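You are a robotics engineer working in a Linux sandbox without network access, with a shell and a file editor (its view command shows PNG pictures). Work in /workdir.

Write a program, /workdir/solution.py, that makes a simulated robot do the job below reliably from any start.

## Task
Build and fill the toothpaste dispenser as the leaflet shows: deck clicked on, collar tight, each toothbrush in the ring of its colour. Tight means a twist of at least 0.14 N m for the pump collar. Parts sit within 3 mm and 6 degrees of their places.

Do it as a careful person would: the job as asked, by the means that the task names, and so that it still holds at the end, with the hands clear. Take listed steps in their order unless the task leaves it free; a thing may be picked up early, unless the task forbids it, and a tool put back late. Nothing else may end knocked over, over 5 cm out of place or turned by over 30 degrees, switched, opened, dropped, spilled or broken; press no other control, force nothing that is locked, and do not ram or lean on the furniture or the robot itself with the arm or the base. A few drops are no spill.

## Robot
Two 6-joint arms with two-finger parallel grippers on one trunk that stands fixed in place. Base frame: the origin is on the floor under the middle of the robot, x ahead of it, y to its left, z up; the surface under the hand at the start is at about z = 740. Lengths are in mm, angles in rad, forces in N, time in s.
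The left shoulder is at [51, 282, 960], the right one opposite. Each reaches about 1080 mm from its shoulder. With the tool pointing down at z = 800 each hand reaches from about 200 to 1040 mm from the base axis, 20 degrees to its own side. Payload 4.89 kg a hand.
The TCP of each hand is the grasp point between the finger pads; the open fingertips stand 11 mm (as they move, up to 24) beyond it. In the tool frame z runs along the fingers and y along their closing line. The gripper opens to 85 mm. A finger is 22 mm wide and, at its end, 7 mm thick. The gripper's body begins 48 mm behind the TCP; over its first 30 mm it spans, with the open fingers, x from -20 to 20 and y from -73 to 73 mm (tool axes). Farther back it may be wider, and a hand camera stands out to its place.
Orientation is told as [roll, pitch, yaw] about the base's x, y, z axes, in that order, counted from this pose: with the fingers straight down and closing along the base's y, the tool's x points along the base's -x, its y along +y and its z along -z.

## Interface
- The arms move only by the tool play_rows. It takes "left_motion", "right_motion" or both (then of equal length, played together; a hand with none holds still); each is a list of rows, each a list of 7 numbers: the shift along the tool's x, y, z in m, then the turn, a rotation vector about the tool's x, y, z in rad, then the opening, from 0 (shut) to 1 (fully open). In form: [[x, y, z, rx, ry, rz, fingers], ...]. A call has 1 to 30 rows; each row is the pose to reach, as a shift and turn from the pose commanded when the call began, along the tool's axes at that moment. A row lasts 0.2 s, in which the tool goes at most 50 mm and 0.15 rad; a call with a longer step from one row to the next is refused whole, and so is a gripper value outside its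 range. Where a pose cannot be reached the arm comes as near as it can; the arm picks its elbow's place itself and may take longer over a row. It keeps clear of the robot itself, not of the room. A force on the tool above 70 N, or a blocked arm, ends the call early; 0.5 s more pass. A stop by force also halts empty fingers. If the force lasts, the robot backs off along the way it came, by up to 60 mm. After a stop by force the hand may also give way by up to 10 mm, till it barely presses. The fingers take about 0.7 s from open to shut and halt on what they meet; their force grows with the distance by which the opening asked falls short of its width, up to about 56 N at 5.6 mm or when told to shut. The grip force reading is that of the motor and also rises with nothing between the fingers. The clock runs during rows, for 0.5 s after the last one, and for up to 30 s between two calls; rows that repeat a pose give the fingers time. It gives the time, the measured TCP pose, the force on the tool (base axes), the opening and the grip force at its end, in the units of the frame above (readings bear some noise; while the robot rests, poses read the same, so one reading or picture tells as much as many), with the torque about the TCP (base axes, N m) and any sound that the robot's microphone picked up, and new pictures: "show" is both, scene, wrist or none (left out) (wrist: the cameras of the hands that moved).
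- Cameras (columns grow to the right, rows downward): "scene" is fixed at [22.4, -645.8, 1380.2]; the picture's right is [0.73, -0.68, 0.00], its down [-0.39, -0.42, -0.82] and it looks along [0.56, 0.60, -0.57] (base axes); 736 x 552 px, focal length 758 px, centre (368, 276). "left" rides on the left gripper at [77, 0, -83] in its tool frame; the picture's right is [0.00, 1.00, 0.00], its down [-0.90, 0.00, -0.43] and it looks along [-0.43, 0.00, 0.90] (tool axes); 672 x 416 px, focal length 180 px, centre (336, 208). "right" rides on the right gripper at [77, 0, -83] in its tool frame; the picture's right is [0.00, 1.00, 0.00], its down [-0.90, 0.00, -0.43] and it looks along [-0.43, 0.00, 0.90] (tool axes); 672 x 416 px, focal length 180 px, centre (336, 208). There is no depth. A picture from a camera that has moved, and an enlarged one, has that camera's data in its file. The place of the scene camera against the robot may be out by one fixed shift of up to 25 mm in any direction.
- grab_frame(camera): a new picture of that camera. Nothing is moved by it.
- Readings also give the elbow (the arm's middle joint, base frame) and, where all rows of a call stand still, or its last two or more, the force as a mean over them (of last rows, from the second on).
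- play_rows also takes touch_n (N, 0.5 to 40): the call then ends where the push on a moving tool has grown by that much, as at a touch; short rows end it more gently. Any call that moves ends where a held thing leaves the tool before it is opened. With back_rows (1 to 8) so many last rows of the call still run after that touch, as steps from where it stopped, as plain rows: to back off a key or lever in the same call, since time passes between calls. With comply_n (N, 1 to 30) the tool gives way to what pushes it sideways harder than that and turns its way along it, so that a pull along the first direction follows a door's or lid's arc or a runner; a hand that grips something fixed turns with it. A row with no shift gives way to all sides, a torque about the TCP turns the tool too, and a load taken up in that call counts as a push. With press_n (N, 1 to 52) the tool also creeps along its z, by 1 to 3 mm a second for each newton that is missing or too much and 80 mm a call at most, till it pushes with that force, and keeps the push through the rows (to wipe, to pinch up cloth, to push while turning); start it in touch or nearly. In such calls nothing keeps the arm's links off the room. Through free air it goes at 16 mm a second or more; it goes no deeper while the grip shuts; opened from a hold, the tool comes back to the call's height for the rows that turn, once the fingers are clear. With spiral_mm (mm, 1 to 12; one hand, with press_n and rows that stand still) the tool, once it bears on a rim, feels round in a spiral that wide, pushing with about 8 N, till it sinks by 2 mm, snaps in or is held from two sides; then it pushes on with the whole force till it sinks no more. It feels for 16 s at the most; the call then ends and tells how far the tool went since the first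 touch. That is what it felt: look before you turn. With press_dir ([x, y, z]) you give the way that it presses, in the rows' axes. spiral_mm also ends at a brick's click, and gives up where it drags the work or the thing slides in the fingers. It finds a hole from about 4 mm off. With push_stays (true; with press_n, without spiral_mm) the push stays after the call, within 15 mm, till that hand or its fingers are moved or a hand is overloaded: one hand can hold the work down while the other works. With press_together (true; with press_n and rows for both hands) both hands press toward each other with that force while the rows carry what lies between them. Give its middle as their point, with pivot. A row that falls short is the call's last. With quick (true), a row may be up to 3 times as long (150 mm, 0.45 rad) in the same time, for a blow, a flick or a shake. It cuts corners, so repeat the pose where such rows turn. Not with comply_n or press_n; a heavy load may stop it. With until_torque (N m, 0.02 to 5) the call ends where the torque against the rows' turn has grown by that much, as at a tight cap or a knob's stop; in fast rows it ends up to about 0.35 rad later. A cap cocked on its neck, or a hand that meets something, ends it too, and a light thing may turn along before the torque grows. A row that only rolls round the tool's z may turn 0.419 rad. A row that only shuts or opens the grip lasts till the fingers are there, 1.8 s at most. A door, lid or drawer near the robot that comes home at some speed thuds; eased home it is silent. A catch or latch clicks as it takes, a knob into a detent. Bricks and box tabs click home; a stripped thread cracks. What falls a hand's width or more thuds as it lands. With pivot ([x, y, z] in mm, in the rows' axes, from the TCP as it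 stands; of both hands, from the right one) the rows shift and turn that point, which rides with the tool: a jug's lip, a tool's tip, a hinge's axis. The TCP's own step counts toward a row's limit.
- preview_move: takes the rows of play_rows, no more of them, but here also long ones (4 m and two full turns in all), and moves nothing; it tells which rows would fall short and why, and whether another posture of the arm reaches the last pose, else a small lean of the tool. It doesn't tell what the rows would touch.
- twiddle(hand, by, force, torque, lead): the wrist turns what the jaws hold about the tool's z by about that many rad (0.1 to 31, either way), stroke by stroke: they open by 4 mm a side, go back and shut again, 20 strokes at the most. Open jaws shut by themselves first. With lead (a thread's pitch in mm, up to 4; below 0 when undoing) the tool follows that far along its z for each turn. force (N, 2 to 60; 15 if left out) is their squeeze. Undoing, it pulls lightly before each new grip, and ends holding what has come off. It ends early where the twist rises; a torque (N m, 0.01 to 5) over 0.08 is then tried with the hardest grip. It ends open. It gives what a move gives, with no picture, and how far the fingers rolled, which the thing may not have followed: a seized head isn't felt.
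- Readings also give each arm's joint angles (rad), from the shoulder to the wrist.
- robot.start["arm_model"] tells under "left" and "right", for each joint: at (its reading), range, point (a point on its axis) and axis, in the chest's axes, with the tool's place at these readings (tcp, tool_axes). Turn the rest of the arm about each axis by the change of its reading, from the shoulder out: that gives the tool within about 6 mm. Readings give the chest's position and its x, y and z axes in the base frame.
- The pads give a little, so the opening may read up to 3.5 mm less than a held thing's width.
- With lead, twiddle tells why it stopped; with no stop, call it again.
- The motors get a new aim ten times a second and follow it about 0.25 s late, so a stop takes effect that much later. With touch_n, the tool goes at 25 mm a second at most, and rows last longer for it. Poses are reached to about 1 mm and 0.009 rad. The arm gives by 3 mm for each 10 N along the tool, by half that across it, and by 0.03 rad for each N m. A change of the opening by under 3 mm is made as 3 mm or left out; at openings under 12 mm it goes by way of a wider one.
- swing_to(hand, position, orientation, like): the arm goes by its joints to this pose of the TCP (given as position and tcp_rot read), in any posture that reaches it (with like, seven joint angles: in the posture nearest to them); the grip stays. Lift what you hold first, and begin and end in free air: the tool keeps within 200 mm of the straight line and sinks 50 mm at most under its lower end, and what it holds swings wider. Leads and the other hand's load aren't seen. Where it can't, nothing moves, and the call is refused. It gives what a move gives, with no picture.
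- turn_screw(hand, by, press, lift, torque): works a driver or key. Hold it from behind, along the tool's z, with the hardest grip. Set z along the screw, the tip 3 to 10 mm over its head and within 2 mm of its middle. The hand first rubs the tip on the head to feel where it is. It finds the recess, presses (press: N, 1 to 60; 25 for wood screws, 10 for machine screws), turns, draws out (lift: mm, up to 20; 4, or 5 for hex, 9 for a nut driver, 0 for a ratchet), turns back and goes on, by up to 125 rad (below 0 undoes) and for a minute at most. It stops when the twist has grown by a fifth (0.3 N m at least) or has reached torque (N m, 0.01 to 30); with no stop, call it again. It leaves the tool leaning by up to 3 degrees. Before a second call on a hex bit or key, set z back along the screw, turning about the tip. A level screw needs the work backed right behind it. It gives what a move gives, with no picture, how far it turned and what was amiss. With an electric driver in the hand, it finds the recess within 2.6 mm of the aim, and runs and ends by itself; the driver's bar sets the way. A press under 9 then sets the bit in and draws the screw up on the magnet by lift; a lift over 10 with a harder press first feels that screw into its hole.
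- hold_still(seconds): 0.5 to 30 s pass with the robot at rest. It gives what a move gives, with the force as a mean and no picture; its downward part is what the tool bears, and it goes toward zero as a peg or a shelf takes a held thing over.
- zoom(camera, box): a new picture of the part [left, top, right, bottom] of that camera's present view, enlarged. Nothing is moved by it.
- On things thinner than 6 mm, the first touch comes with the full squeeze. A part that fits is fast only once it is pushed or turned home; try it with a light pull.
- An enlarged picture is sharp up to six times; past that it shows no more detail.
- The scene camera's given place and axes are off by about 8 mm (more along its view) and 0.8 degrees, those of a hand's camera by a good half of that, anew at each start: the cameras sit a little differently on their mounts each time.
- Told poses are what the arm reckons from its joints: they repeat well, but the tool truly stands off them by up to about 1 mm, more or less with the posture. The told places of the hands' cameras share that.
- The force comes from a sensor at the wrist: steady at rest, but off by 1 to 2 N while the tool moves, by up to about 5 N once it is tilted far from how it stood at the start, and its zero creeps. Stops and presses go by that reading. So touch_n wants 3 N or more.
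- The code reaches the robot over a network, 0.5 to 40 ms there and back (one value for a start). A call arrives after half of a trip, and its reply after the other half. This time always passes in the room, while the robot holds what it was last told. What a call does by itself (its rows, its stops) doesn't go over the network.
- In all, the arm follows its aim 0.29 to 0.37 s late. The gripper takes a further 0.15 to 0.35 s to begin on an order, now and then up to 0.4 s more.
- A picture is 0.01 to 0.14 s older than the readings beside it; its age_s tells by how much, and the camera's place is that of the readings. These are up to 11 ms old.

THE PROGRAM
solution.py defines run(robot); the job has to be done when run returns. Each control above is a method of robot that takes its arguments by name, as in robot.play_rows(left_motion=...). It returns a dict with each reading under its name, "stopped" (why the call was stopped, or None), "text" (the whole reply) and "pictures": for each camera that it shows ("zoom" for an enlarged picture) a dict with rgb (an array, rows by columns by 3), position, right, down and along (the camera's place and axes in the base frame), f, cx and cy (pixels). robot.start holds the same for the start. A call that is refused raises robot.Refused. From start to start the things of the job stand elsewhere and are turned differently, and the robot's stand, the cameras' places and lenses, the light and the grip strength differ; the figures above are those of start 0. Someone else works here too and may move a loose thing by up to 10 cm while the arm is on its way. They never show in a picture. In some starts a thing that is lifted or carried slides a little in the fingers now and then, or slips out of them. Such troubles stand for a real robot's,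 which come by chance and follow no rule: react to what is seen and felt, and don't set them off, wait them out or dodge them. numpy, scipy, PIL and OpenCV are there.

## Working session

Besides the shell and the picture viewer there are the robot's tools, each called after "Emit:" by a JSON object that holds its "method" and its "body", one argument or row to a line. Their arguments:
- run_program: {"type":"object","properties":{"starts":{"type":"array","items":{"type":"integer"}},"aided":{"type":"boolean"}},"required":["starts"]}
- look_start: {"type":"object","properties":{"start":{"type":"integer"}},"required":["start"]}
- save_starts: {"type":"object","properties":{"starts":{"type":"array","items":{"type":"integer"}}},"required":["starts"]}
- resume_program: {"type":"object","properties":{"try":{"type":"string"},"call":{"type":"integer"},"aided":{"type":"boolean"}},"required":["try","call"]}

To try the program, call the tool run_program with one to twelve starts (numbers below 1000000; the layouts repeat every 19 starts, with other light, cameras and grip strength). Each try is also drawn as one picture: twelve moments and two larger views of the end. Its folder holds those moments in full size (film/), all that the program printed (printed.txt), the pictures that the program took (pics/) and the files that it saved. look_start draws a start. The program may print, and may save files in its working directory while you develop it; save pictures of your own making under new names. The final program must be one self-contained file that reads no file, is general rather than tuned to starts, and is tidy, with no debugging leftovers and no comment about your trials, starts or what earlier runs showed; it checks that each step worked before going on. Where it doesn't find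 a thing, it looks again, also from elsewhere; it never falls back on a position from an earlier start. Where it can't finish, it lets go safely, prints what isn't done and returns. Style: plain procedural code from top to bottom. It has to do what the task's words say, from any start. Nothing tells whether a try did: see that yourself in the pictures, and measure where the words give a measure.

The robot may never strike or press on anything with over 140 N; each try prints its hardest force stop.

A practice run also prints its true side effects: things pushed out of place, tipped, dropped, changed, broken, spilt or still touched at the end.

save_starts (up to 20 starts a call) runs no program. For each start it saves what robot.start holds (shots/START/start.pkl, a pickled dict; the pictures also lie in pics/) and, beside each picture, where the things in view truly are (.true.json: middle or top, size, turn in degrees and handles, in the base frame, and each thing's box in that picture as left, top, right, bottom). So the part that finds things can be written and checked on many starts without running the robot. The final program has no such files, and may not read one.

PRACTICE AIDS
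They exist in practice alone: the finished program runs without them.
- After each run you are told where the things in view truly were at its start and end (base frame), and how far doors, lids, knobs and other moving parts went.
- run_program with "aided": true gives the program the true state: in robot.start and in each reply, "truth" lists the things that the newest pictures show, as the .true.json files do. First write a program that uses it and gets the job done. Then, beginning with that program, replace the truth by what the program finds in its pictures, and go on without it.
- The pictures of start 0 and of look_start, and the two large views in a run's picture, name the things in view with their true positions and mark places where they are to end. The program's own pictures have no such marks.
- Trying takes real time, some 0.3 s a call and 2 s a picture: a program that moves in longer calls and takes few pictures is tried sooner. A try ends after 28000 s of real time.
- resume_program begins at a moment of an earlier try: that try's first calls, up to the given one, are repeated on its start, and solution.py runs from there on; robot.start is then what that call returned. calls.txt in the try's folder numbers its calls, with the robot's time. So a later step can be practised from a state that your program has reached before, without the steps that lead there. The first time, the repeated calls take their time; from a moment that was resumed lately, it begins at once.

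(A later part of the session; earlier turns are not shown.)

```bash
cd /workdir && cat src/65_search.py src/70_look.py
```

```text
# ---------------------------------------------------------------- finding a part that has fallen

COURSES = 12
QUARTER_TURNS = Rotation.create_group("O")


@functools.cache
def aspects(name):
    """Directions from which a part may be seen and, for each, short pieces of its outline and the outline's length."""
    model, pieces, lengths = MODELS[name], [], []
    slopes = np.arccos(np.linspace(-1, 1, 500))
    cameras = Rotation.from_euler("yz", np.c_[slopes, 2.4 * np.arange(500)]).as_matrix()
    for axes in cameras:
        view = {"eye": model["middle"] - 270 * axes[:, 2], "axes": axes, "f": 270, "centre": 250,
                "rgb": np.empty((500, 500)), "bodies": []}
        numbers, shares = contour(model, np.eye(4), view, [], 1.5)
        points = edge_points(model, numbers, shares) - model["middle"]
        along = unit(model["edges"][numbers, 1] - model["edges"][numbers, 0])
        chosen = np.linspace(0, len(numbers) - 1, 50).astype(int)
        pieces.append(np.r_[points[chosen], (points + along)[chosen]])
        lengths.append(len(numbers))
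    return cameras[:, :, 2], np.array(pieces), np.array(lengths) / np.mean(lengths)


def skyline(view, maps):
    """For each pixel the height at which its ray meets the table or a known thing."""
    pixels, levels = np.argwhere(view["labels"] >= 0)[:, ::-1], np.full(view["labels"].shape, TABLE - 1)
    feet, tops = onto_plane(view, pixels, TABLE), onto_plane(view, pixels, TABLE + 1)
    for height in range(2, 150, 2):
        cells = map_cells(feet + height * (tops - feet))
        levels.flat[maps[cells[:, 1], cells[:, 0], 0] > TABLE + height] = TABLE + height
    return np.where(view["labels"] == COVERED, np.inf, levels)


def clue_distances(view, colours, known):
    """How far each pixel is from an edge of each course that no known thing explains, and from each of the colours."""
    edges = cv2.Canny(view["rgb"].astype(np.uint8), 25, 50, L2gradient=True)
    for model, pose in known:
        for pixel in project(view, apply(pose, edge_points(model, *contour(model, pose, view, known, 2)))):
            cv2.circle(edges, np.rint(pixel).astype(int), 2, 0, -1)
    slopes = cv2.Sobel(view["rgb"], -1, 1, 0) + 1j * cv2.Sobel(view["rgb"], -1, 0, 1)
    doubled = np.angle(-(slopes ** 2).sum(2))
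    masks = [(edges > 0) & (np.cos(doubled - 2 * np.pi * k / COURSES) > 0.8) for k in range(COURSES)]
    masks += [likeness(colour)[view["labels"]] > 0 for colour in colours]
    return np.dstack([cv2.distanceTransform((~mask).astype(np.uint8), cv2.DIST_L2, 3).clip(0, 999) for mask in masks])


def clue_scores(name, places, rotations, views, spread):
    """How well edges and colours lie within about spread mm of where they would, with the part's middle at each place."""
    model, (directions, pieces, lengths) = MODELS[name], aspects(name)
    colours = COURSES + np.unique(model["dot_colours"], return_inverse=True)[1][:40]
    edges, hits, seen = np.zeros((3, len(places)))
    for view in views:
        rays = places - view["eye"]
        aspect = ((rays[:, None] @ rotations)[:, 0] @ directions.T).argmax(1)
        points = np.concatenate([pieces[aspect], np.tile(model["dots"][:40] - model["middle"], (len(places), 1, 1))], axis=1)
        points = points @ rotations.transpose(0, 2, 1) + places[:, None]
        starts, ends, dots = np.split(project(view, points), (50, 100), axis=1)
        courses = np.rint(np.arctan2(*(ends - starts).T[::-1]).T * COURSES / np.pi).astype(int) % COURSES
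        pixels = np.concatenate([starts, dots], axis=1)
        columns, rows = np.moveaxis(np.rint(pixels * in_picture(view, pixels)[..., None]).astype(int), -1, 0)
        shown = in_picture(view, pixels) & (points[:, 50:, 2] > view["skyline"][rows, columns] - 2)
        gaps = view["clues"][rows, columns, np.c_[courses, np.tile(colours, (len(places), 1))]]
        near = 1 / (1 + (gaps * (rays @ view["axes"][:, 2:]) / view["f"] / spread) ** 2)
        edges += lengths[aspect] * (shown * (near - 0.3))[:, :50].mean(1)
        hits += (shown * near)[:, 50:].sum(1)
        seen += shown[:, 50:].sum(1)
    return (edges / len(views) + 0.1) * (hits / (seen + 2)) ** 2


def scattered(model, maps, spot, random, count=2000):
    """Places of its middle and rotations with which a thing lies on whatever is near a spot."""
    places = spot + random.normal(size=(count, 3)) * 50
    tilts = random.normal(size=(count, 3)) * (0.4, 0.4, 0) * random.integers(2, size=(count, 1))
    rotations = (Rotation.from_rotvec(tilts) * Rotation.from_rotvec(np.outer(random.uniform(0, 2 * np.pi, count), UP))
                 * QUARTER_TURNS[random.integers(24, size=count)]).as_matrix()
    points = (np.r_[model["extremes"], model["dots"][:60]] - model["middle"]) @ rotations.transpose(0, 2, 1)
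    cells = map_cells(points * random.uniform(0.5, 1, (count, 1, 1)) + places[:, None])
    places[:, 2] = (maps[cells[..., 1], cells[..., 0], 0] - points[..., 2]).max(1)
    return places, rotations


def varied(model, places, rotations, spread, random, count=70):
    """Each place and rotation, along with some that are a little off it, rolled or turned over."""
    scales = np.tile(np.linspace(0, spread, count), len(places))[:, None]
    lots = np.where(scales > 0, random.random(scales.shape), 1)
    own = Rotation.from_rotvec((lots < 0.15) * QUARTER_TURNS[random.integers(24, size=len(lots))].as_rotvec()
                               + (abs(lots - 0.5) < 0.1) * random.normal(size=scales.shape) * UP)
    tilts = Rotation.from_rotvec(random.normal(size=(len(scales), 3)) * scales * 2.5 / np.ptp(model["corners"], axis=0).max())
    return (np.repeat(places, count, axis=0) + random.normal(size=(len(scales), 3)) * scales,
            tilts.as_matrix() @ np.repeat(rotations, count, axis=0) @ own.as_matrix())


def rough_pose(name, spot, views, known, maps):
    """The best supported pose of a part that lies in any way near a spot, narrowed down from many guesses."""
    model, random = MODELS[name], np.random.default_rng(0)
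    views = [{**view, "skyline": skyline(view, maps), "clues": clue_distances(view, np.unique(model["dot_colours"]), known)}
             for view in views]
    batches = [scattered(model, maps, spot, random) for _ in range(20)]
    for spread in np.geomspace(7, 0.8, 24):
        scores = np.concatenate([clue_scores(name, *batch, views, spread) for batch in batches])
        places, rotations = map(np.concatenate, zip(*batches))
        order = np.argsort(-scores / (1 + np.square((places - spot)[:, :2] / 200).sum(1)))
        niches = np.rint(np.c_[places / 12, rotations[:, :, 2]][order] + random.random(6))
        best = order[np.sort(np.unique(niches, axis=0, return_index=True)[1])[:int(24 * spread)]]
        batches = [varied(model, places[some], rotations[some], spread, random) for some in np.array_split(best, len(best) // 30 + 1)]
    pose = shift(*places[best[0]])
    pose[:3, :3] = rotations[best[0]]
    return pose @ shift(*-model["middle"])


def simplest(name, pose):
    """Of the poses in which a part looks the same, the one that is upright or has its back up."""
    if name in ("collar", "soap", "paddle") and pose[2, 2] < 0:
        pose = pose @ shift(*(2 * MODELS[name]["middle"])) @ DOWN
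    turns = range(360) if name in ROUND else [heading(twin) for twin in SEATS[name]["poses"]]
    return max((pose @ turn("z", angle) for angle in turns), key=lambda twin: twin[2, 1])


def laid_like(model, pose, attitude):
    """The pose with the tilt and the height of an attitude."""
    middle = apply(pose, model["middle"])
    tilt = Rotation.align_vectors([UP], [pose[:3, :3] @ attitude[2, :3]])[0].as_rotvec()
    return nudged(pose, np.r_[(apply(attitude, model["middle"]) - middle) * UP, tilt], middle)


def locate(name, spot, views, known, maps):
    """The pose of a part near a spot, flat on the table if that fits about as well, and the share of its outline found."""
    model = MODELS[name]
    pose, found = fit(model, rough_pose(name, spot, views, known, maps), views, known, LOOSE, tries=4)
    pose = simplest(name, facing(name, pose, views))
    laid = [laid_like(model, pose, attitude) for attitude in ATTITUDES[name] + FALLEN[name]]
    fits = [fit(model, option, views, known, STANDING, tries=4) for option in laid if max(offset(name, option, pose)) < 12]
    return max([(pose, 0.85 * found), *fits], key=lambda result: result[1])



# ---------------------------------------------------------------- looking at things

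def zoom(job, hand, box):
    picture = job["robot"].zoom(camera=hand, box=[int(value) for value in box])["pictures"]["zoom"]
    tool = camera_pose(picture) @ inverse(job["lens"][hand]["place"])
    gripper = gripper_model(round(job["reading"][hand + "_gripper_width"]))
    for holder in HANDS:
        if job["held"][holder]:
            name, grip = job["held"][holder]
            job["poses"][name] = tool_pose(job, holder) @ grip
    keep_picture(job, hand, picture, tool)  # DEBUG
    return view_of(picture, job["mount"][hand], job["grey"].get(hand), [(gripper, tool)])


def view_from(job, hand, tool):
    lens = job["lens"][hand]
    return mounted({**lens, "told": tool @ lens["place"]}, job["mount"][hand])


def look(job, hand, points):
    """An enlarged view of the points from where the hand stands."""
    lens = job["lens"][hand]
    pixels = project(view_from(job, hand, tool_pose(job, hand)), points)
    low, high = np.clip([pixels.min(0) - 10, pixels.max(0) + 10], 0, lens["size"])
    half = np.maximum(high - low, lens["size"] / 6) / 2
    middle = np.clip((low + high) / 2, half, lens["size"] - half)
    return zoom(job, hand, [*(middle - half), *(middle + half)])


def look_at(job, hand, name):
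    """An enlarged view of as much of a thing as the gripper does not hide."""
    tool, dots = tool_pose(job, hand), apply(job["poses"][name], MODELS[name]["dots"])
    gripper = gripper_model(round(job["reading"][hand + "_gripper_width"]))
    shown = ~hidden(view_from(job, hand, tool)["eye"], dots, [(gripper, tool)])
    return look(job, hand, dots[shown] if shown.sum() > 30 else dots)


def others(job, *names):
    return [(MODELS[other], pose) for other, pose in job["poses"].items() if other not in names]


def middle_of(job, name):
    return apply(job["poses"][name], MODELS[name]["middle"])


def set_pose(job, name, pose):
    """Notes where a thing is. What is built into the dispenser moves with the case and the deck."""
    if name in ("case", "deck") and name in job["built"]:
        motion = ground_plan(pose) @ inverse(ground_plan(job["poses"][name]))
        job["poses"].update({other: motion @ job["poses"][other] for other in job["built"]})
    job["poses"][name] = shift(z=max(TABLE - apply(pose, MODELS[name]["extremes"])[:, 2].min(), 0)) @ pose
    job["lost"].discard(name)


def measure(job, hand, name, *slacks):
    """Corrects the pose of a thing from a new picture, within the least slack that will do. Tells whether it was seen."""
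    view, models = look_at(job, hand, name), DENTED_TUBES if name == "tube" else [MODELS[name]]
    fits = [max((fit(model, job["poses"][name], [view], others(job, name), slack) for model in models), key=lambda result: result[1])
            for slack in slacks]
    pose, found = fits[-1] if fits[-1][1] > (1.4 if slacks[0] is PLACED else 1.15) * fits[0][1] else fits[0]
    show_fit(job, name, view, pose, [f[1] for f in fits])  # DEBUG
    if found < SEEN:
        job["lost"].add(name)
        return False
    set_pose(job, name, pose)
    return True


def measure_grip(job, hand):
    """Corrects how the held part sits in the fingers. Tells whether it is still there."""
    name, grip = job["held"][hand]
    tool = tool_pose(job, hand)
    job["poses"][name] = tool @ grip
    view = look_at(job, hand, name)
    model = tube_model(job["reading"][hand + "_gripper_width"] / 35.5) if name == "tube" else MODELS[name]

    def fitted(pose, slack, tries):
        return fit(model, pose, [view], others(job, name), slack, tool @ shift(z=15), tries)

    steady = fitted(tool @ grip, GRIPPED, 4)
    slides = [fitted(shift(z=-slide) @ tool @ grip, SLID, 4) for slide in range(0, 12, 2)]
    slid = fitted(max(slides, key=lambda result: result[1])[0], SLID, 10)
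    pose, found = slid if slid[1] > 1.15 * steady[1] else steady
    show_fit(job, name, view, pose, (steady[1], slid[1]))  # DEBUG
    if found > SEEN:
        job["poses"][name], job["held"][hand] = pose, (name, inverse(tool) @ pose)
    return found > SEEN


def calibrate(job, hand):
    """Finds how a hand's camera sits on its mount by looking at the deck from several sides."""
    middle, views = apply(job["poses"]["deck"], (-15, 10, DECK_TOP)), []
    for yaw, lean, distance, aside in ((-90, 0, 240, 0), (-45, 0, 330, 0), (0, 0, 290, -160), (0, -25, 230, 0), (0, 10, 260, 0),
                                       (0, 0, 290, 160), (45, 0, 330, 0), (90, 0, 230, 0), (135, 0, 250, 0)):
        tool = shift(*middle) @ turn("z", SIDE[hand] * yaw) @ turn("y", lean) @ DOWN @ shift(-55, aside, 84 - distance)
        if joints(hand, tool) is not None and travel(job, hand, tool):
            views.append(look(job, hand, apply(job["poses"]["deck"], MODELS["deck"]["corners"] * 1.1)))
    solved = solve_mount(views)
    note(job, "calibrated", hand, len(views), solved and (six(solved[0]), six(solved[1])))  # DEBUG
    if solved:
        job["mount"][hand], job["poses"]["deck"] = solved
        plate = apply(solved[1], MODELS["deck"]["dots"])
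        greys = np.concatenate([sample(view["rgb"], project(mounted(view, solved[0]), plate)[None])[0] for view in views])
        job["grey"][hand] = np.median(greys / (greys[:, 1:2] + 1e-6), axis=0)
    return solved is not None


def overview(job, hand, x, y):
    """A wide view from high above a place, or from as near to it as the hand gets. Gives a list of one or none."""
    tool = raised(hand, shift(x, y, LOOKOUT) @ DOWN, LOOKOUT)
    return [zoom(job, hand, job["lens"][hand]["size"][[0, 1, 0, 1]] * (1 / 6, 0, 5 / 6, 2 / 3))] if travel(job, hand, tool) else []


def find_deck(job):
    """Looks over the table until the coloured rings of the deck are seen."""
    for (x, y), hand in itertools.product(((520, 40), (680, 100), (520, 300), (720, 350)), HANDS):
        for view in overview(job, hand, x, SIDE[hand] * y):
            if (rings := ring_centres(view)) is not None:
                job["poses"]["deck"] = deck_pose(rings)
                return True
    return False


def survey(job, spots):
    """Wide views from above each of the (hand, x, y) spots."""
    return [view for hand, x, y in spots if not job["held"][hand] for view in overview(job, hand, x, y)]


def all_over(job, aside=0.0):
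    x, y = job["hub"] + aside
    return [(hand, x + ahead, y + SIDE[hand] * out) for hand in HANDS[::-1]
            for ahead, out in ((60, 110), (290, 110), (290, 370), (60, 370))]


def home_poses(job, name):
    block, homes = HOMES.get(name, (None, []))
    return [job["poses"][block] @ pose for pose in homes if block in job["poses"]]


def best_match(job, name, views, attitudes):
    """Where wide views best show a thing, in its block or in one of the attitudes, and how well (0 to 1)."""
    if not views:
        return None, 0.0
    moving = [name]
    if name in ("case", "deck") and name in job["built"]:
        attitudes, moving = [shift(z=job["poses"][name][2, 3])], job["built"]
    pose, support = detect(MODELS[name], home_poses(job, name), attitudes, views, others(job, *moving), job["table"])
    note(job, "identify", name, round(support, 2), pose is not None and six(pose))  # DEBUG
    return facing(name, pose, views) if support else pose, support


def take_stock(job, *asides):
    """Finds the table and all that is loose on it, and looks from further aside while anything is in doubt."""
    supports, views = {name: 0.1 for name in SEARCH_ORDER if name not in job["built"]}, []
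    for aside in asides:
        if doubtful := [name for name in supports if supports[name] < 0.22]:
            views += survey(job, all_over(job, aside))
            job["table"] = table_limits(views)
            for name in doubtful:
                pose, support = best_match(job, name, views, ATTITUDES[name])
                support *= 2 if name in HOMES else 1
                if support > supports[name]:
                    supports[name] = support
                    set_pose(job, name, pose)


def viewpoints(job, spot, lean):
    """Hands and tool poses for a look at a spot from all round."""
    maps, found = height_maps(job, *job["lost"]), []
    for yaw in range(0, 360, 45):
        tool = shift(*spot) @ turn("z", yaw) @ turn("y", -lean) @ DOWN @ shift(-20, 0, -170)
        cost, hand = min((stance_cost(maps, hand, tool, (OPEN,)) + 2 * parked(job, hand), hand) for hand in HANDS if not job["held"][hand])
        if cost < np.inf:
            found.append((hand, tool))
    return found


def set_found(job, name, pose):
    """Notes where a lost thing is. Of two poses that look alike, the one nearer to its last is taken."""
    set_pose(job, name, nearest([pose, pose @ LOOKALIKES.get(name, np.eye(4))], job["poses"][name]))


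def search_near(job, name, spot):
    """Looks closely from several sides for a part that may lie in any way near a spot. Tells whether it was found."""
    maps, spot = height_maps(job, *job["lost"]), np.r_[spot[:2], TABLE + 70]
    region = lathe([(130, TABLE), (100, TABLE + 100)], *spot[:2]).reshape(-1, 3)
    stands = max((viewpoints(job, spot, lean) for lean in (8, 25)), key=lambda found: min(len(found), 3))
    stands = sorted(stands[::1 + (len(stands) > 5)], key=lambda stand: parked(job, stand[0]))
    views = [look(job, hand, region) for hand, tool in stands if travel(job, hand, tool)]
    if len(views) < 2:
        return False
    pose, found = locate(name, spot, views, others(job, *job["lost"]), maps)
    show_search(job, name, views, spot, pose, found)  # DEBUG
    if found > 0.22:
        set_found(job, name, pose)
    return found > 0.22


def find_again(job, name):
    """Looks for a thing around where it was, then all over the table. Tells whether it was found."""
    x, y, _ = spot = middle_of(job, name)
    hand = min(HANDS, key=lambda hand: (job["held"][hand] is not None, -SIDE[hand] * y))
    around = [(hand, x + ahead, y + aside) for ahead, aside in ((40, -90), (220, 0), (40, 90))]
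    whole = name in ("case", "deck") and name in job["built"]
    for spots in (around, all_over(job), all_over(job, 90)):
        pose, support = best_match(job, name, survey(job, spots), ATTITUDES[name] + FALLEN[name])
        if support > (0.1 if whole else 0.3) and tilted_like(pose, ATTITUDES[name]):
            set_found(job, name, pose)
            return True
        places = [apply(pose, MODELS[name]["middle"])] if support > 0.05 else []
        if spots is around:
            places.insert(int(support > 0.2), spot)
        if not whole and any(search_near(job, name, place) for place in places):
            return True
    return False


def find_lost(job):
    return all(find_again(job, name) for name in sorted(job["lost"]))
```

```bash
cd /workdir && cat src/80_handle.py
```

```text
# ---------------------------------------------------------------- taking and placing

GIVE = np.array([0.2, 0.2, 0.48])
SEARCH = [radius * np.array([np.cos(angle), np.sin(angle)])
          for radius, count in ((0, 2), (0.6, 5), (1.3, 9)) for angle in np.arange(count) * 2.4 + np.pi]


def force_on(job, hand):
    return np.array(job["reading"][hand + "_contact_force"])


def ease_off(job, hand, idle):
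    """Takes the load off a hand until its force reads as it did when idle."""
    for _ in range(4):
        job["aim"][hand] = tool = tool_pose(job, hand)
        load = (force_on(job, hand) - idle) @ tool[:3, :3]
        if np.linalg.norm(load) < 2.5:
            return
        move(job, hand, tool @ shift(*(load * GIVE)), 8)


def press_down(job, hand, force):
    """Pushes down ever harder up to a force, until the tool sinks no more, then eases off."""
    idle = force_on(job, hand)
    for share in (0.4, 0.7, 1, 1, 1):
        aim, before = job["aim"][hand], tool_pose(job, hand)
        play(job, hand, [aim] * 9, press_n=share * force, comply_n=3, press_dir=(-aim[2, :3]).tolist())
        note(job, "pressed", force_on(job, hand), (tool_pose(job, hand) - before)[:3, 3])  # DEBUG
        if job["reading"]["stopped"] or share == 1 and (before - tool_pose(job, hand))[2, 3] < 0.7:
            break
    ease_off(job, hand, idle)


def advance(job, hand, way, length):
    """Feels ahead against the way, slowly at both ends. Tells whether nothing was met."""
    start = job["aim"][hand]
    steps = [step for k, step in enumerate(np.arange(1.2, length, 1.2)) if step < 5 or step > length - 5 or k % 3 == 0]
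    return play(job, hand, [shift(*(-way * step)) @ start for step in [*steps, length]], touch_n=4)


def withdraw(job, hand):
    """Lifts the hand off, and opens it wide on the way."""
    rise(job, hand, 45, 10)
    job["opening"][hand] = OPEN
    rise(job, hand, 20, 6)


def holding(job, hand):
    """Whether the fingers still have the part between them. If not, it has to be looked for."""
    if job["held"][hand] and job["reading"][hand + "_gripper_width"] < job["opening"][hand] + 1.2:
        name, grip = job["held"][hand]
        pose = tool_pose(job, hand) @ grip
        fall = max(headroom(height_maps(job, name), apply(pose, MODELS[name]["dots"]))[0], 0)
        job["poses"][name], job["held"][hand] = shift(z=-fall) @ pose, None
        job["lost"].add(name)
        job["jolted"] |= "tube" in job["built"] and np.linalg.norm((pose - job["poses"]["tube"])[:2, 3]) < 200
        withdraw(job, hand)
    return job["held"][hand] is not None


def let_go(job, hand):
    """Opens the fingers a little and lifts the hand off."""
    name, grip = job["held"][hand]
    job["held"][hand] = None
    set_pose(job, name, tool_pose(job, hand) @ grip)
    set_fingers(job, hand, job["reading"][hand + "_gripper_width"] + RELEASE)
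    withdraw(job, hand)


def centred(grip, grasp):
    """A part's pose in the hand once the fingers have closed on it, which centres and squares it between them."""
    miss = grip @ grasp["tool"]
    return shift(miss[0, 3], 0, miss[2, 3]) @ turn("y", np.degrees(rotation_vector(miss)[1])) @ inverse(grasp["tool"])


def take(job, name, plan):
    """Grips a part and lifts it, unless it is no longer where it was. Tells whether the hand holds it."""
    hand, grasp = plan["hand"], plan["grasp"]
    squeeze = 6 if name in ("tube", *BEAKERS) else 12
    lies_flat = any(np.allclose(job["poses"][name][2], attitude[2], rtol=0.001, atol=0.02) for attitude in FALLEN[name])
    slacks = [STANDING] if lies_flat else [STANDING, LOOSE]

    def still_there(tolerance):
        believed = job["poses"][name]
        return measure(job, hand, name, *slacks) and max(offset(name, believed, job["poses"][name])) < tolerance

    if not travel(job, hand, shift(z=HOVER) @ job["poses"][name] @ grasp["tool"]):
        job["failed"].append(plan)
        return False
    if not still_there(8):
        return False
    tool = job["poses"][name] @ grasp["tool"]
    if stance_cost(height_maps(job, name), hand, shift(z=0.5) @ tool, (plan["opening"], grasp["width"])) == np.inf:
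        return False
    set_fingers(job, hand, plan["opening"])
    run_up = 35 * unit(UP - tool[2, 1] * tool[:3, 1])
    settle(job, hand, shift(*run_up) @ tool, np.zeros(3), 0.7)
    if move(job, hand, shift(*-run_up) @ job["aim"][hand], 4, touch_n=6) and still_there(5):
        width = set_fingers(job, hand, grasp["width"] - squeeze)
        note(job, "gripped", name, width, job["reading"][hand + "_gripper_force"], force_on(job, hand))  # DEBUG
        job["taken at"] = tool_pose(job, hand)
        if job["opening"][hand] + 1.5 < width < grasp["width"] + 3 and move(job, hand, shift(z=10) @ job["aim"][hand], 3, touch_n=7):
            job["held"][hand] = name, centred(inverse(job["taken at"]) @ job["poses"][name], grasp)
            rise(job, hand, HOVER - 10, 12)
            return holding(job, hand)
        move(job, hand, job["taken at"], 3, touch_n=12)
        set_fingers(job, hand, plan["opening"])
    job["lost"].add(name)
    job["failed"].append(plan)
    withdraw(job, hand)
    return False


def measure_seat(job, hand, seat):
    """Corrects the pose of what a seat belongs to. Tells whether that is still about where it was."""
    if seat["parent"] is None:
        return True
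    if not measure(job, hand, "deck" if "deck" in job["built"] else "case", STANDING):
        return False
    if seat["parent"] not in ("case", "deck"):
        measure(job, hand, seat["parent"], SEATED)
        job["lost"].discard(seat["parent"])
    return True


def remaining(job, plan):
    """The tool pose that puts the held part in its seat, the way out of the seat, and how far out the part is."""
    targets, way = seat_poses(job, plan["seat"])
    target, grip = nearest(targets, plan["target"]), job["held"][plan["hand"]][1]
    return target @ inverse(grip), way, (tool_pose(job, plan["hand"]) @ grip - target)[:3, 3] @ way


def bring(job, plan):
    """Carries the held part to the mouth of its seat. Tells whether it got there."""
    hand, seat = plan["hand"], plan["seat"]
    measure_grip(job, hand)
    if seat is SEATS["deck"]:
        # from right above, the deck would hide the case
        ahead = job["poses"]["case"][:3, 1] * np.sign(job["poses"]["case"][0, 1])
        if not (travel(job, hand, shift(*(70 * UP - 130 * ahead)) @ remaining(job, plan)[0]) and measure_seat(job, hand, seat)):
            return False
    goal, way, _ = remaining(job, plan)
    return travel(job, hand, shift(*(way * (seat["depth"] + 5) + 12 * UP)) @ goal)


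def feel_in(job, plan):
    """Feels the held part into its seat, trying a little aside where it meets the rim. Tells whether it went in."""
    hand, seat = plan["hand"], plan["seat"]
    drop, level = plan["grasp"]["drop"] if seat["parent"] else 0, seat["way"][2] < 0.5
    for aside in SEARCH:
        if not (holding(job, hand) and (seat is SEATS["deck"] or measure_seat(job, hand, seat))):
            return False
        on_runners = level and remaining(job, plan)[2] < seat["depth"] - 2
        if not on_runners:
            measure_grip(job, hand)
        (goal, way, left), grip = remaining(job, plan), job["held"][hand][1]
        note(job, "insert", job["held"][hand][0], aside, "left", round(left, 2), "off", (tool_pose(job, hand) @ grip - goal @ grip)[:3, 3])  # DEBUG
        if left < max(drop, seat["snug"]) + 2:
            return True
        if on_runners:
            advance(job, hand, way, min(left - drop, 26))
            continue
        out = min(left, seat["depth"]) + 2.5
        if out > left:
            move(job, hand, shift(*(way * (out - left))) @ job["aim"][hand])
        across = unit(np.cross(way, UP if level else goal[:3, 1]))
        step = np.r_[way * out + aside @ [np.cross(across, way), across], 0.007 * aside[0] * UP]
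        settle(job, hand, nudged(goal, step, apply(goal @ grip, seat["nose"])), apply(grip, seat["nose"]))
        advance(job, hand, way, 8 if level else out - (drop or -1.5))
    return False


def transfer(job, name, plan):
    """Takes a part and puts it into the seat of a plan, or else back."""
    hand = plan["hand"]
    note(job, "=== transfer", name, hand, round(plan["cost"], 1), plan["opening"], six(plan["grasp"]["tool"]), plan["seat"]["parent"])  # DEBUG
    if not take(job, name, plan):
        return
    origin, job["held askew"] = job["taken at"] @ job["held"][hand][1], plan["grasp"]["cost"] > 0
    if name in HOMES:
        job["homes"].setdefault(name, origin)
    back = {**plan, "seat": resting_place(origin, HOME_DEPTH if name in HOMES else 5), "target": origin}
    for attempt in (plan, plan, back):
        if bring(job, attempt) and feel_in(job, attempt):
            if attempt["seat"] is SEATS["deck"]:
                press_down(job, hand, 35)
                measure_grip(job, hand)
                note(job, "left", remaining(job, plan)[2])  # DEBUG
            let_go(job, hand)
        if not holding(job, hand):
            return
        job["failed"].append(plan)
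        _, way, left = remaining(job, attempt)
        move(job, hand, shift(*(way * max(attempt["seat"]["depth"] + 5 - left, 0))) @ job["aim"][hand], 8)
        find_lost(job)


def put_aside(job, name, *clear):
    """Puts a part down elsewhere, to be looked at afresh if it had toppled. Tells whether there was a way to."""
    toppled = not tilted_like(job["poses"][name], [np.eye(4), *ATTITUDES[name]])
    plan = best_stopover(job, name, *clear)
    if plan:
        transfer(job, name, plan)
        if toppled and plan["seat"]["depth"] < HOME_DEPTH:
            job["lost"].add(name)
    return plan is not None


def easiest(job, options, openings, *stances):
    """The hand and the one of the grasps that best suit all (maps, pose of the part) stances, or two Nones."""
    choices = [(sum(stance_cost(maps, hand, pose @ grasp["tool"], np.add(grasp["width"], openings)) for maps, pose in stances)
                + grasp["cost"] + parked(job, hand), hand, grasp) for hand in HANDS for grasp in options
               if all(joints(hand, shift(z=35) @ pose @ grasp["tool"]) is not None for _, pose in stances)]
    return min([(np.inf, None, None), *choices], key=lambda choice: choice[0])[1:]


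def slide_case(job, site):
    """Takes the case by a wall and slides it to a site, unless it is no longer where it was. Tells whether there was a way to."""
    believed, after = job["poses"]["case"], {**job, "poses": dict(job["poses"])}
    set_pose(after, "case", site)
    hand, grasp = easiest(job, CASE_WALLS, (16,), (height_maps(job), believed), (height_maps(after), site))
    note(job, "=== slide case", hand, six(inverse(believed) @ site))  # DEBUG
    if (hand and travel(job, hand, shift(z=35) @ believed @ grasp["tool"]) and measure(job, hand, "case", STANDING)
            and max(offset("case", believed, job["poses"]["case"])) < 5):
        tool = job["poses"]["case"] @ grasp["tool"]
        set_fingers(job, hand, 20)
        if move(job, hand, shift(z=25) @ tool, 10) and move(job, hand, tool, 4, touch_n=6) and 1.5 < set_fingers(job, hand, 0) < 7:
            grip = inverse(tool_pose(job, hand)) @ job["poses"]["case"]
            move(job, hand, site @ grasp["tool"], 3, touch_n=12)
            set_pose(job, "case", shift(z=TABLE) @ ground_plan(tool_pose(job, hand) @ grip))
        set_fingers(job, hand, 20)
        withdraw(job, hand)
        measure(job, hand, "case", STANDING)
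    return hand is not None


def lying_in(job, area):
    """The loose parts that reach into an area, which is given by dots on the table."""
    return [name for name in SEATS if name not in job["built"]
            and headroom(height_maps({"poses": {name: job["poses"][name]}}), area)[1] < -2]


def make_room(job, name):
    """Puts the highest of the loose parts around a part aside. Tells whether there was one."""
    around = lathe([(radius, TABLE) for radius in range(20, 121, 10)], *middle_of(job, name)[:2], 64).reshape(-1, 3)
    neighbours = sorted(lying_in(job, around), key=lambda other: -middle_of(job, other)[2])
    cleared = any(put_aside(job, other, around) for other in neighbours if other not in (name, *HOMES))
    if cleared and name not in job["built"]:
        job["lost"].add(name)
    return cleared


def move_toward_seat(job, name):
    """Makes the next move that brings a part nearer to its seat. Tells whether there was one."""
    if name == "drawer":
        site = case_site(job)
        stays = site is job["poses"]["case"]
        if obstacles := [other for other in lying_in(job, floor_plan(site)) if other != name or not stays]:
            return any(put_aside(job, other, floor_plan(site)) for other in obstacles)
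        if not stays:
            return slide_case(job, site)
    if plan := direct_transfer(job, height_maps(job, name), name, job["poses"][name]):
        transfer(job, name, plan)
        return True
    return put_aside(job, name) or make_room(job, name)
```

```bash
cd /workdir && cat src/85_finish.py src/90_run.py; cat dev/build.sh; cat dev/m3.py; cat dev/drops.py
```

```text
# ---------------------------------------------------------------- pushing home, tightening and checking

TIGHT = 0.18
MOST_TURNS = 5


def own_seat(job, name):
    """The pose of a part in its seat, the way out of the seat, and how far out the part is."""
    targets, way = seat_poses(job, SEATS[name])
    target = nearest(targets, job["poses"][name])
    return target, way, (job["poses"][name] - target)[:3, 3] @ way


def entered(job, name):
    """Whether a part is at least some way into its seat."""
    target, way, left = own_seat(job, name)
    distance, angle = offset(name, job["poses"][name], shift(*(way * left)) @ target)
    return left < SEATS[name]["depth"] - 1 and distance < 8 and angle < 12


def push_home(job, name):
    """Pushes a part home with the fingertips. Tells whether they got there."""
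    measure_seat(job, hand_at_work(job), SEATS[name])
    maps, (target, way, left) = height_maps(job, name), own_seat(job, name)
    left = max(left, 0) + (12 if name == "drawer" else 5)
    start = shift(*(way * left))
    hand, push = easiest(job, PUSHES[name], (0,), (maps, target), (maps, start @ target))
    if not hand:
        make_room(job, name)
        return False
    goal = target @ push["tool"]
    job["opening"][hand] = push["width"]
    if not travel(job, hand, shift(z=22) @ start @ goal):
        return False
    if move(job, hand, start @ goal, 3, touch_n=4):
        advance(job, hand, way, left + 1.4)
        if SEATS[name]["snug"]:
            press_down(job, hand, 48)
        left = (tool_pose(job, hand) - goal)[:3, 3] @ way
        note(job, "pushed", hand, push["cost"], left)  # DEBUG
        move(job, hand, shift(*(3 * way)) @ job["aim"][hand])
    job["poses"][name] = shift(*(way * left)) @ target
    withdraw(job, hand)
    return -3 < left < 2


def click_deck(job):
    """Pushes the deck home. Tells whether it has clicked; if not, the pump is pushed home again, as it can prop the deck up."""
    if push_home(job, "deck") and job["clicked"]:
        return True
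    push_home(job, "pump")
    return False


def square(job, name, pinches, spare):
    """Centres and squares a part in its seat by closing the fingers round it. Tells whether they closed that far."""
    target = own_seat(job, name)[0]
    hand, pinch = easiest(job, pinches, (0, spare), (height_maps(job, name), target))
    if not hand:
        return False
    tool, closed = target @ pinch["tool"], False
    job["opening"][hand] = pinch["width"] + spare
    if travel(job, hand, shift(z=20) @ tool):
        settle(job, hand, shift(z=16) @ tool, np.zeros(3), 0.4)
        if move(job, hand, shift(z=-16) @ job["aim"][hand], 3, touch_n=4):
            set_fingers(job, hand, pinch["width"] + 7)
            closed = set_fingers(job, hand, pinch["width"] + 0.6) < pinch["width"] + 3
            note(job, "pinch", job["reading"][hand + "_gripper_width"], job["reading"][hand + "_gripper_force"], force_on(job, hand))  # DEBUG
            set_fingers(job, hand, pinch["width"] + 12)
    withdraw(job, hand)
    return closed


def widest_arc(job, middle):
    """The hand and the longest run of tool poses, 10 degrees apart, through which it can turn about a spot."""
    maps, arcs = height_maps(job, "collar"), []
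    for hand in HANDS:
        tools = [shift(*middle) @ DOWN @ turn("z", angle) for angle in range(0, 360, 10)]
        free = [stance_cost(maps, hand, tool, (38 + RELEASE,)) < np.inf and abs(joints(hand, tool)[5]) < 2.6
                and joints(hand, shift(z=HOVER) @ tool) is not None for tool in tools]
        for is_free, run in itertools.groupby(zip(tools * 2, free * 2), key=lambda pair: pair[1]):
            if is_free:
                arcs.append((hand, [tool for tool, _ in run]))
    return max(arcs, key=lambda arc: len(arc[1]) - 10 * parked(job, arc[0]), default=(None, []))


def twist_on(job, hand):
    """The torque against a clockwise turn about the tool's axis, as a mean of a few readings."""
    moments = []
    for _ in range(3):
        job["reading"] = job["robot"].hold_still(seconds=0.5)
        moments.append(job["reading"][hand + "_moment"])
    return -np.mean(moments, axis=0) @ job["aim"][hand][:3, 2]


def roll(job, hand, degrees, pace, **options):
    start = job["aim"][hand]
    angles = np.linspace(0, degrees, int(abs(degrees) / pace) + 2)[1:]
    return play(job, hand, [start @ turn("z", angle) for angle in angles], **options)


def twist_tight(job, hand, idle):
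    """Turns on in small steps until the twist has stayed high enough. Tells whether it did."""
    twists = [0.0, 0.0]
    for _ in range(20):
        roll(job, hand, 2, 2)
        twists.append(twist_on(job, hand) - idle)
        if np.mean(twists[-3:]) > TIGHT:
            note(job, "final twist", np.round(twists[2:], 2))  # DEBUG
            return True
    note(job, "no twist", np.round(twists[2:], 2))  # DEBUG
    return False


def tighten(job):
    """Screws the collar down stroke by stroke, then twists it tight. Tells whether it felt tight.

    A collar that turns on and on without taking the thread is noted as lying upside down.
    """
    target, _, left = own_seat(job, "collar")
    hand, arc = widest_arc(job, (target @ GRASPS["collar"][0]["tool"])[:3, 3])
    if len(arc) < 9:
        return False
    first, stroke, turned, tight = shift(z=max(left, 0)) @ arc[0], 10 * (len(arc) - 6), 0.0, False
    job["opening"][hand] = 38 + RELEASE
    if travel(job, hand, shift(z=25) @ first) and move(job, hand, first, 3, touch_n=5):
        while turned < MOST_TURNS * 360:
            idle_force, idle_twist = force_on(job, hand), twist_on(job, hand)
            if abs(set_fingers(job, hand, 26) - 38) > 3:
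                break
            tight = not roll(job, hand, stroke, 4, press_n=6, until_torque=0.07) and twist_tight(job, hand, idle_twist)
            note(job, "stroke", stroke, (tool_pose(job, hand) - arc[0])[:3, 3], force_on(job, hand))  # DEBUG
            ease_off(job, hand, idle_force)
            set_fingers(job, hand, 38 + RELEASE)
            if tight:
                break
            angle = (heading(first) - heading(job["aim"][hand]) + 10) % 360 - 10
            roll(job, hand, -angle, 7.5)
            turned += max(angle, 20)
    withdraw(job, hand)
    if not tight and measure_seat(job, hand, SEATS["collar"]) and measure(job, hand, "collar", LOOSE) and turned >= MOST_TURNS * 360:
        job["poses"]["collar"] = job["poses"]["collar"] @ LOOKALIKES["collar"]
    return tight


def seen_in_seat(job, hand, name):
    """Looks, from where a hand stands, whether a part sits in its seat."""
    job["poses"][name] = own_seat(job, name)[0]
    if not (measure_seat(job, hand, SEATS[name]) and measure(job, hand, name, PLACED, LOOSE)):
        return False
    target = own_seat(job, name)[0]
    distance, angle = offset(name, job["poses"][name], target)
    note(job, "placed", name, distance, angle)  # DEBUG
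    if distance > 3 or angle > 5:
        return False
    job["poses"][name] = target
    return True


def in_place(job, name):
    """Looks whether a part sits in its seat, and again from the clearest sides if it does not seem to."""
    if seen_in_seat(job, hand_at_work(job), name):
        return True
    dots = apply(job["poses"][name], MODELS[name]["dots"][:200])
    stands = sorted(viewpoints(job, dots.mean(0), 25), key=lambda stand: hidden(view_from(job, *stand)["eye"], dots, others(job, name)).mean())
    return any(travel(job, hand, tool) and seen_in_seat(job, hand, name) for hand, tool in stands[:2])


def finish(job, name):
    """Brings a part that has entered its seat all the way home. Tells whether that was felt and seen."""
    if name == "collar":
        felt = tighten(job)
    elif name == "deck":
        felt = click_deck(job)
    elif name in PUSHES:
        felt = push_home(job, name)
    elif name in BRUSHES and not job["held askew"]:
        felt = True
    else:
        felt = all(square(job, name, *pinch) for pinch in PINCHES.get(name, []))
    return felt and in_place(job, name)


# ---------------------------------------------------------------- the whole job

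def new_job(robot):
    job = {"robot": robot, "reading": robot.start, "poses": {}, "homes": {}, "built": set(), "lost": set(),
           "clicked": False, "jolted": False, "held askew": False,
           "held": dict.fromkeys(HANDS), "opening": dict.fromkeys(HANDS, OPEN), "aim": {},
           "mount": dict.fromkeys(HANDS, np.eye(4)), "lens": {}, "grey": {}}
    for hand in HANDS:
        picture = robot.grab_frame(camera=hand)["pictures"][hand]
        job["aim"][hand] = tool_pose(job, hand)
        job["lens"][hand] = {"place": inverse(job["aim"][hand]) @ camera_pose(picture), "f": picture["f"],
                             "centre": np.array([picture["cx"], picture["cy"]]), "size": np.array(picture["rgb"].shape[1::-1])}
    return job


def get_ready(job):
    """Calibrates the cameras and finds all things. Gives what went wrong, or None."""
    for hand in HANDS:
        move(job, hand, raised(hand, job["aim"][hand], LOOKOUT))
    for hand in HANDS:
        if not any((attempt == 0 and "deck" in job["poses"] or find_deck(job)) and calibrate(job, hand) for attempt in range(3)):
            return "the deck was not found"
    job["hub"] = job["poses"]["deck"][:2, 3]
    take_stock(job, 0, -90, 90)
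    missing = [name for name in MODELS if name not in job["poses"]]
    return "not found: " + ", ".join(missing) if missing else None


def install(job, name):
    """Brings a part into its seat, starting over from where things are when a step fails. Tells whether it is in."""
    job["failed"], failures, asides = [], 0, [-90, 90]
    for _ in range(14):
        if any(job["held"].values()) or not find_lost(job):
            break
        if entered(job, name) and (failures < 2 or name in ("drawer", "collar")):
            job["built"].add(name)
            if finish(job, name):
                return True
            failures += 1
        else:
            job["built"].discard(name)
            failures = 0
            if not move_toward_seat(job, name):
                if not asides:
                    break
                take_stock(job, asides.pop())
    job["built"].discard(name)
    return False


def build(job):
    """Puts the parts in, in the order of the leaflet, and looks the loose ones over at the end. Gives what went wrong, or None."""
    job["built"].add("case")
    for _ in range(3):
        for name in [name for name in SEATS if name not in job["built"]]:
            checkpoint(job, name)  # DEBUG
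            job["clicked"] = False
            if not install(job, name):
                return f"the {name} could not be put in"
        checkpoint(job, "inspection")  # DEBUG
        if job["jolted"]:
            job["jolted"] = not square(job, "tube", *PINCHES["tube"][0])
        displaced = {name for name in ("soap", *BEAKERS, "tube", *BRUSHES) if not in_place(job, name)}
        if not displaced:
            return None
        job["built"] -= displaced
    return "some parts do not stay in their places"


def stand_down(job):
    """Sets whatever a hand still holds down where it was taken, and takes both hands clear."""
    for hand in HANDS:
        if holding(job, hand) and travel(job, hand, shift(z=HOVER) @ job["taken at"]):
            move(job, hand, job["taken at"], 4, touch_n=4)
            let_go(job, hand)
    for hand in HANDS:
        travel(job, hand, PARKED[hand])


def run(robot):
    job = new_job(robot)
    try:
        trouble = get_ready(job) or build(job)
    except robot.Refused as refusal:
        trouble = f"the robot refused a call ({refusal})"
    stand_down(job)
    if trouble:
        print(f"Stopped: {trouble}. Not done: {', '.join(name for name in SEATS if name not in job['built'])}.")
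    else:
        print("The dispenser is built and filled.")
#!/bin/bash
# dev/build.sh [main]  -> debug build ; dev/build.sh final -> clean build
cd /workdir
if [ "$1" = final ]; then cat src/*.py | grep -v '# DEBUG' > solution.py; else cat src/*.py dev/dbg.py $1 > solution.py; fi
python3 -m py_compile solution.py && rm -rf __pycache__; wc -l solution.py
DROPS={None:['paddle','brush rest','collar','yellow brush'],**dict.fromkeys((13,14,17,81),['soap holder','tube','red brush','green brush'])};FORCE=[]

_START=int(_os.getcwd().split('start')[-1].split('_')[0]);_R=np.random.default_rng(_START+int(_os.getcwd().split('/')[-1][:3])*1000)
_DROPS=set(DROPS.get(_START,DROPS[None]));_play,_install,_site=play,install,case_site
def play(job,hand,poses,**o):
    h=job['held'][hand]
    if h and h[0] in _DROPS and len(poses)>10 and not o and np.linalg.norm((poses[-1]-job['poses']['case'])[:2,3])<170 and np.linalg.norm((poses[0]-poses[-1])[:2,3])>60:
        _DROPS.discard(h[0]);d=_R.uniform(5,130)
        k=next(i for i,p in enumerate(poses) if np.linalg.norm((p-poses[-1])[:2,3])<d)
        if not _play(job,hand,poses[:k+1]): return False
        w=job['opening'][hand];note(job,'!!! DROP',h[0],apply(job['aim'][hand]@h[1],MODELS[h[0]]['middle']));set_fingers(job,hand,w+30);set_fingers(job,hand,w);return False
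    return _play(job,hand,poses,**o)
def install(job,name):
    if SEATS[name]['parent'] in job.setdefault('skipped',set()) or not _install(job,name):
        note(job,'!!! GAVE UP',name);print('gave up',name);job['skipped'].add(name);job['lost'].clear()
        if any(job['held'].values()): return False
    return not(name==BRUSHES[-1] and job['skipped'])
def case_site(job):
    if _START in FORCE and 'site' not in job:
        maps=height_maps(job,"case",*(set(SEATS)-set(BRUSHES)))
        job['site']=next(s for x,y in((65,0),(-65,0),(50,40),(-50,40),(0,62)) if headroom(maps,floor_plan(s:=job['poses']['case']@shift(x,y)))[1]>-2)
    return job['site'] if _START in FORCE and offset('case',job['site'],job['poses']['case'])[0]>10 else _site(job)

_finish,_toward,_press=finish,move_toward_seat,press_down
def finish(job,name):
    if name=='blue brush': job['held askew']=True
    return _finish(job,name)
def move_toward_seat(job,name):
    if job['reading']['t']>3600: raise job['robot'].Refused('test time is up')
    return _toward(job,name)
def press_down(job,hand,force):
    if _START==14 and 'brush rest' not in job['built']:
        idle=force_on(job,hand);z=tool_pose(job,hand)[2,3]
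        for _ in range(60):
            if z-tool_pose(job,hand)[2,3]>12.6: break
            job['reading']=job['robot'].play_rows(**{hand+'_motion':[[0,0,.0005,0,0,0,job['opening'][hand]/OPEN]]*2})
        return ease_off(job,hand,idle)
    return _press(job,hand,force)

_START=int(_os.getcwd().split('start')[-1].split('_')[0]);_R=np.random.default_rng(_START+int(_os.getcwd().split('/')[-1][:3])*1000)
_DROPS=set(DROPS.get(_START,DROPS[None]));_play,_install,_site=play,install,case_site
def play(job,hand,poses,**o):
    h=job['held'][hand]
    if h and h[0] in _DROPS and len(poses)>10 and not o and np.linalg.norm((poses[-1]-job['poses']['case'])[:2,3])<170 and np.linalg.norm((poses[0]-poses[-1])[:2,3])>60:
        _DROPS.discard(h[0]);d=_R.uniform(5,130)
        k=next(i for i,p in enumerate(poses) if np.linalg.norm((p-poses[-1])[:2,3])<d)
        if not _play(job,hand,poses[:k+1]): return False
        w=job['opening'][hand];note(job,'!!! DROP',h[0],apply(job['aim'][hand]@h[1],MODELS[h[0]]['middle']));set_fingers(job,hand,w+30);set_fingers(job,hand,w);return False
    return _play(job,hand,poses,**o)
def install(job,name):
    if SEATS[name]['parent'] in job.setdefault('skipped',set()) or not _install(job,name):
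        note(job,'!!! GAVE UP',name);print('gave up',name);job['skipped'].add(name);job['lost'].clear()
        if any(job['held'].values()): return False
    return not(name==BRUSHES[-1] and job['skipped'])
def case_site(job):
    if _START in FORCE and 'site' not in job:
        maps=height_maps(job,"case",*(set(SEATS)-set(BRUSHES)))
        job['site']=next(s for x,y in((65,0),(-65,0),(50,40),(-50,40),(0,62)) if headroom(maps,floor_plan(s:=job['poses']['case']@shift(x,y)))[1]>-2)
    return job['site'] if _START in FORCE and offset('case',job['site'],job['poses']['case'])[0]>10 else _site(job)
```

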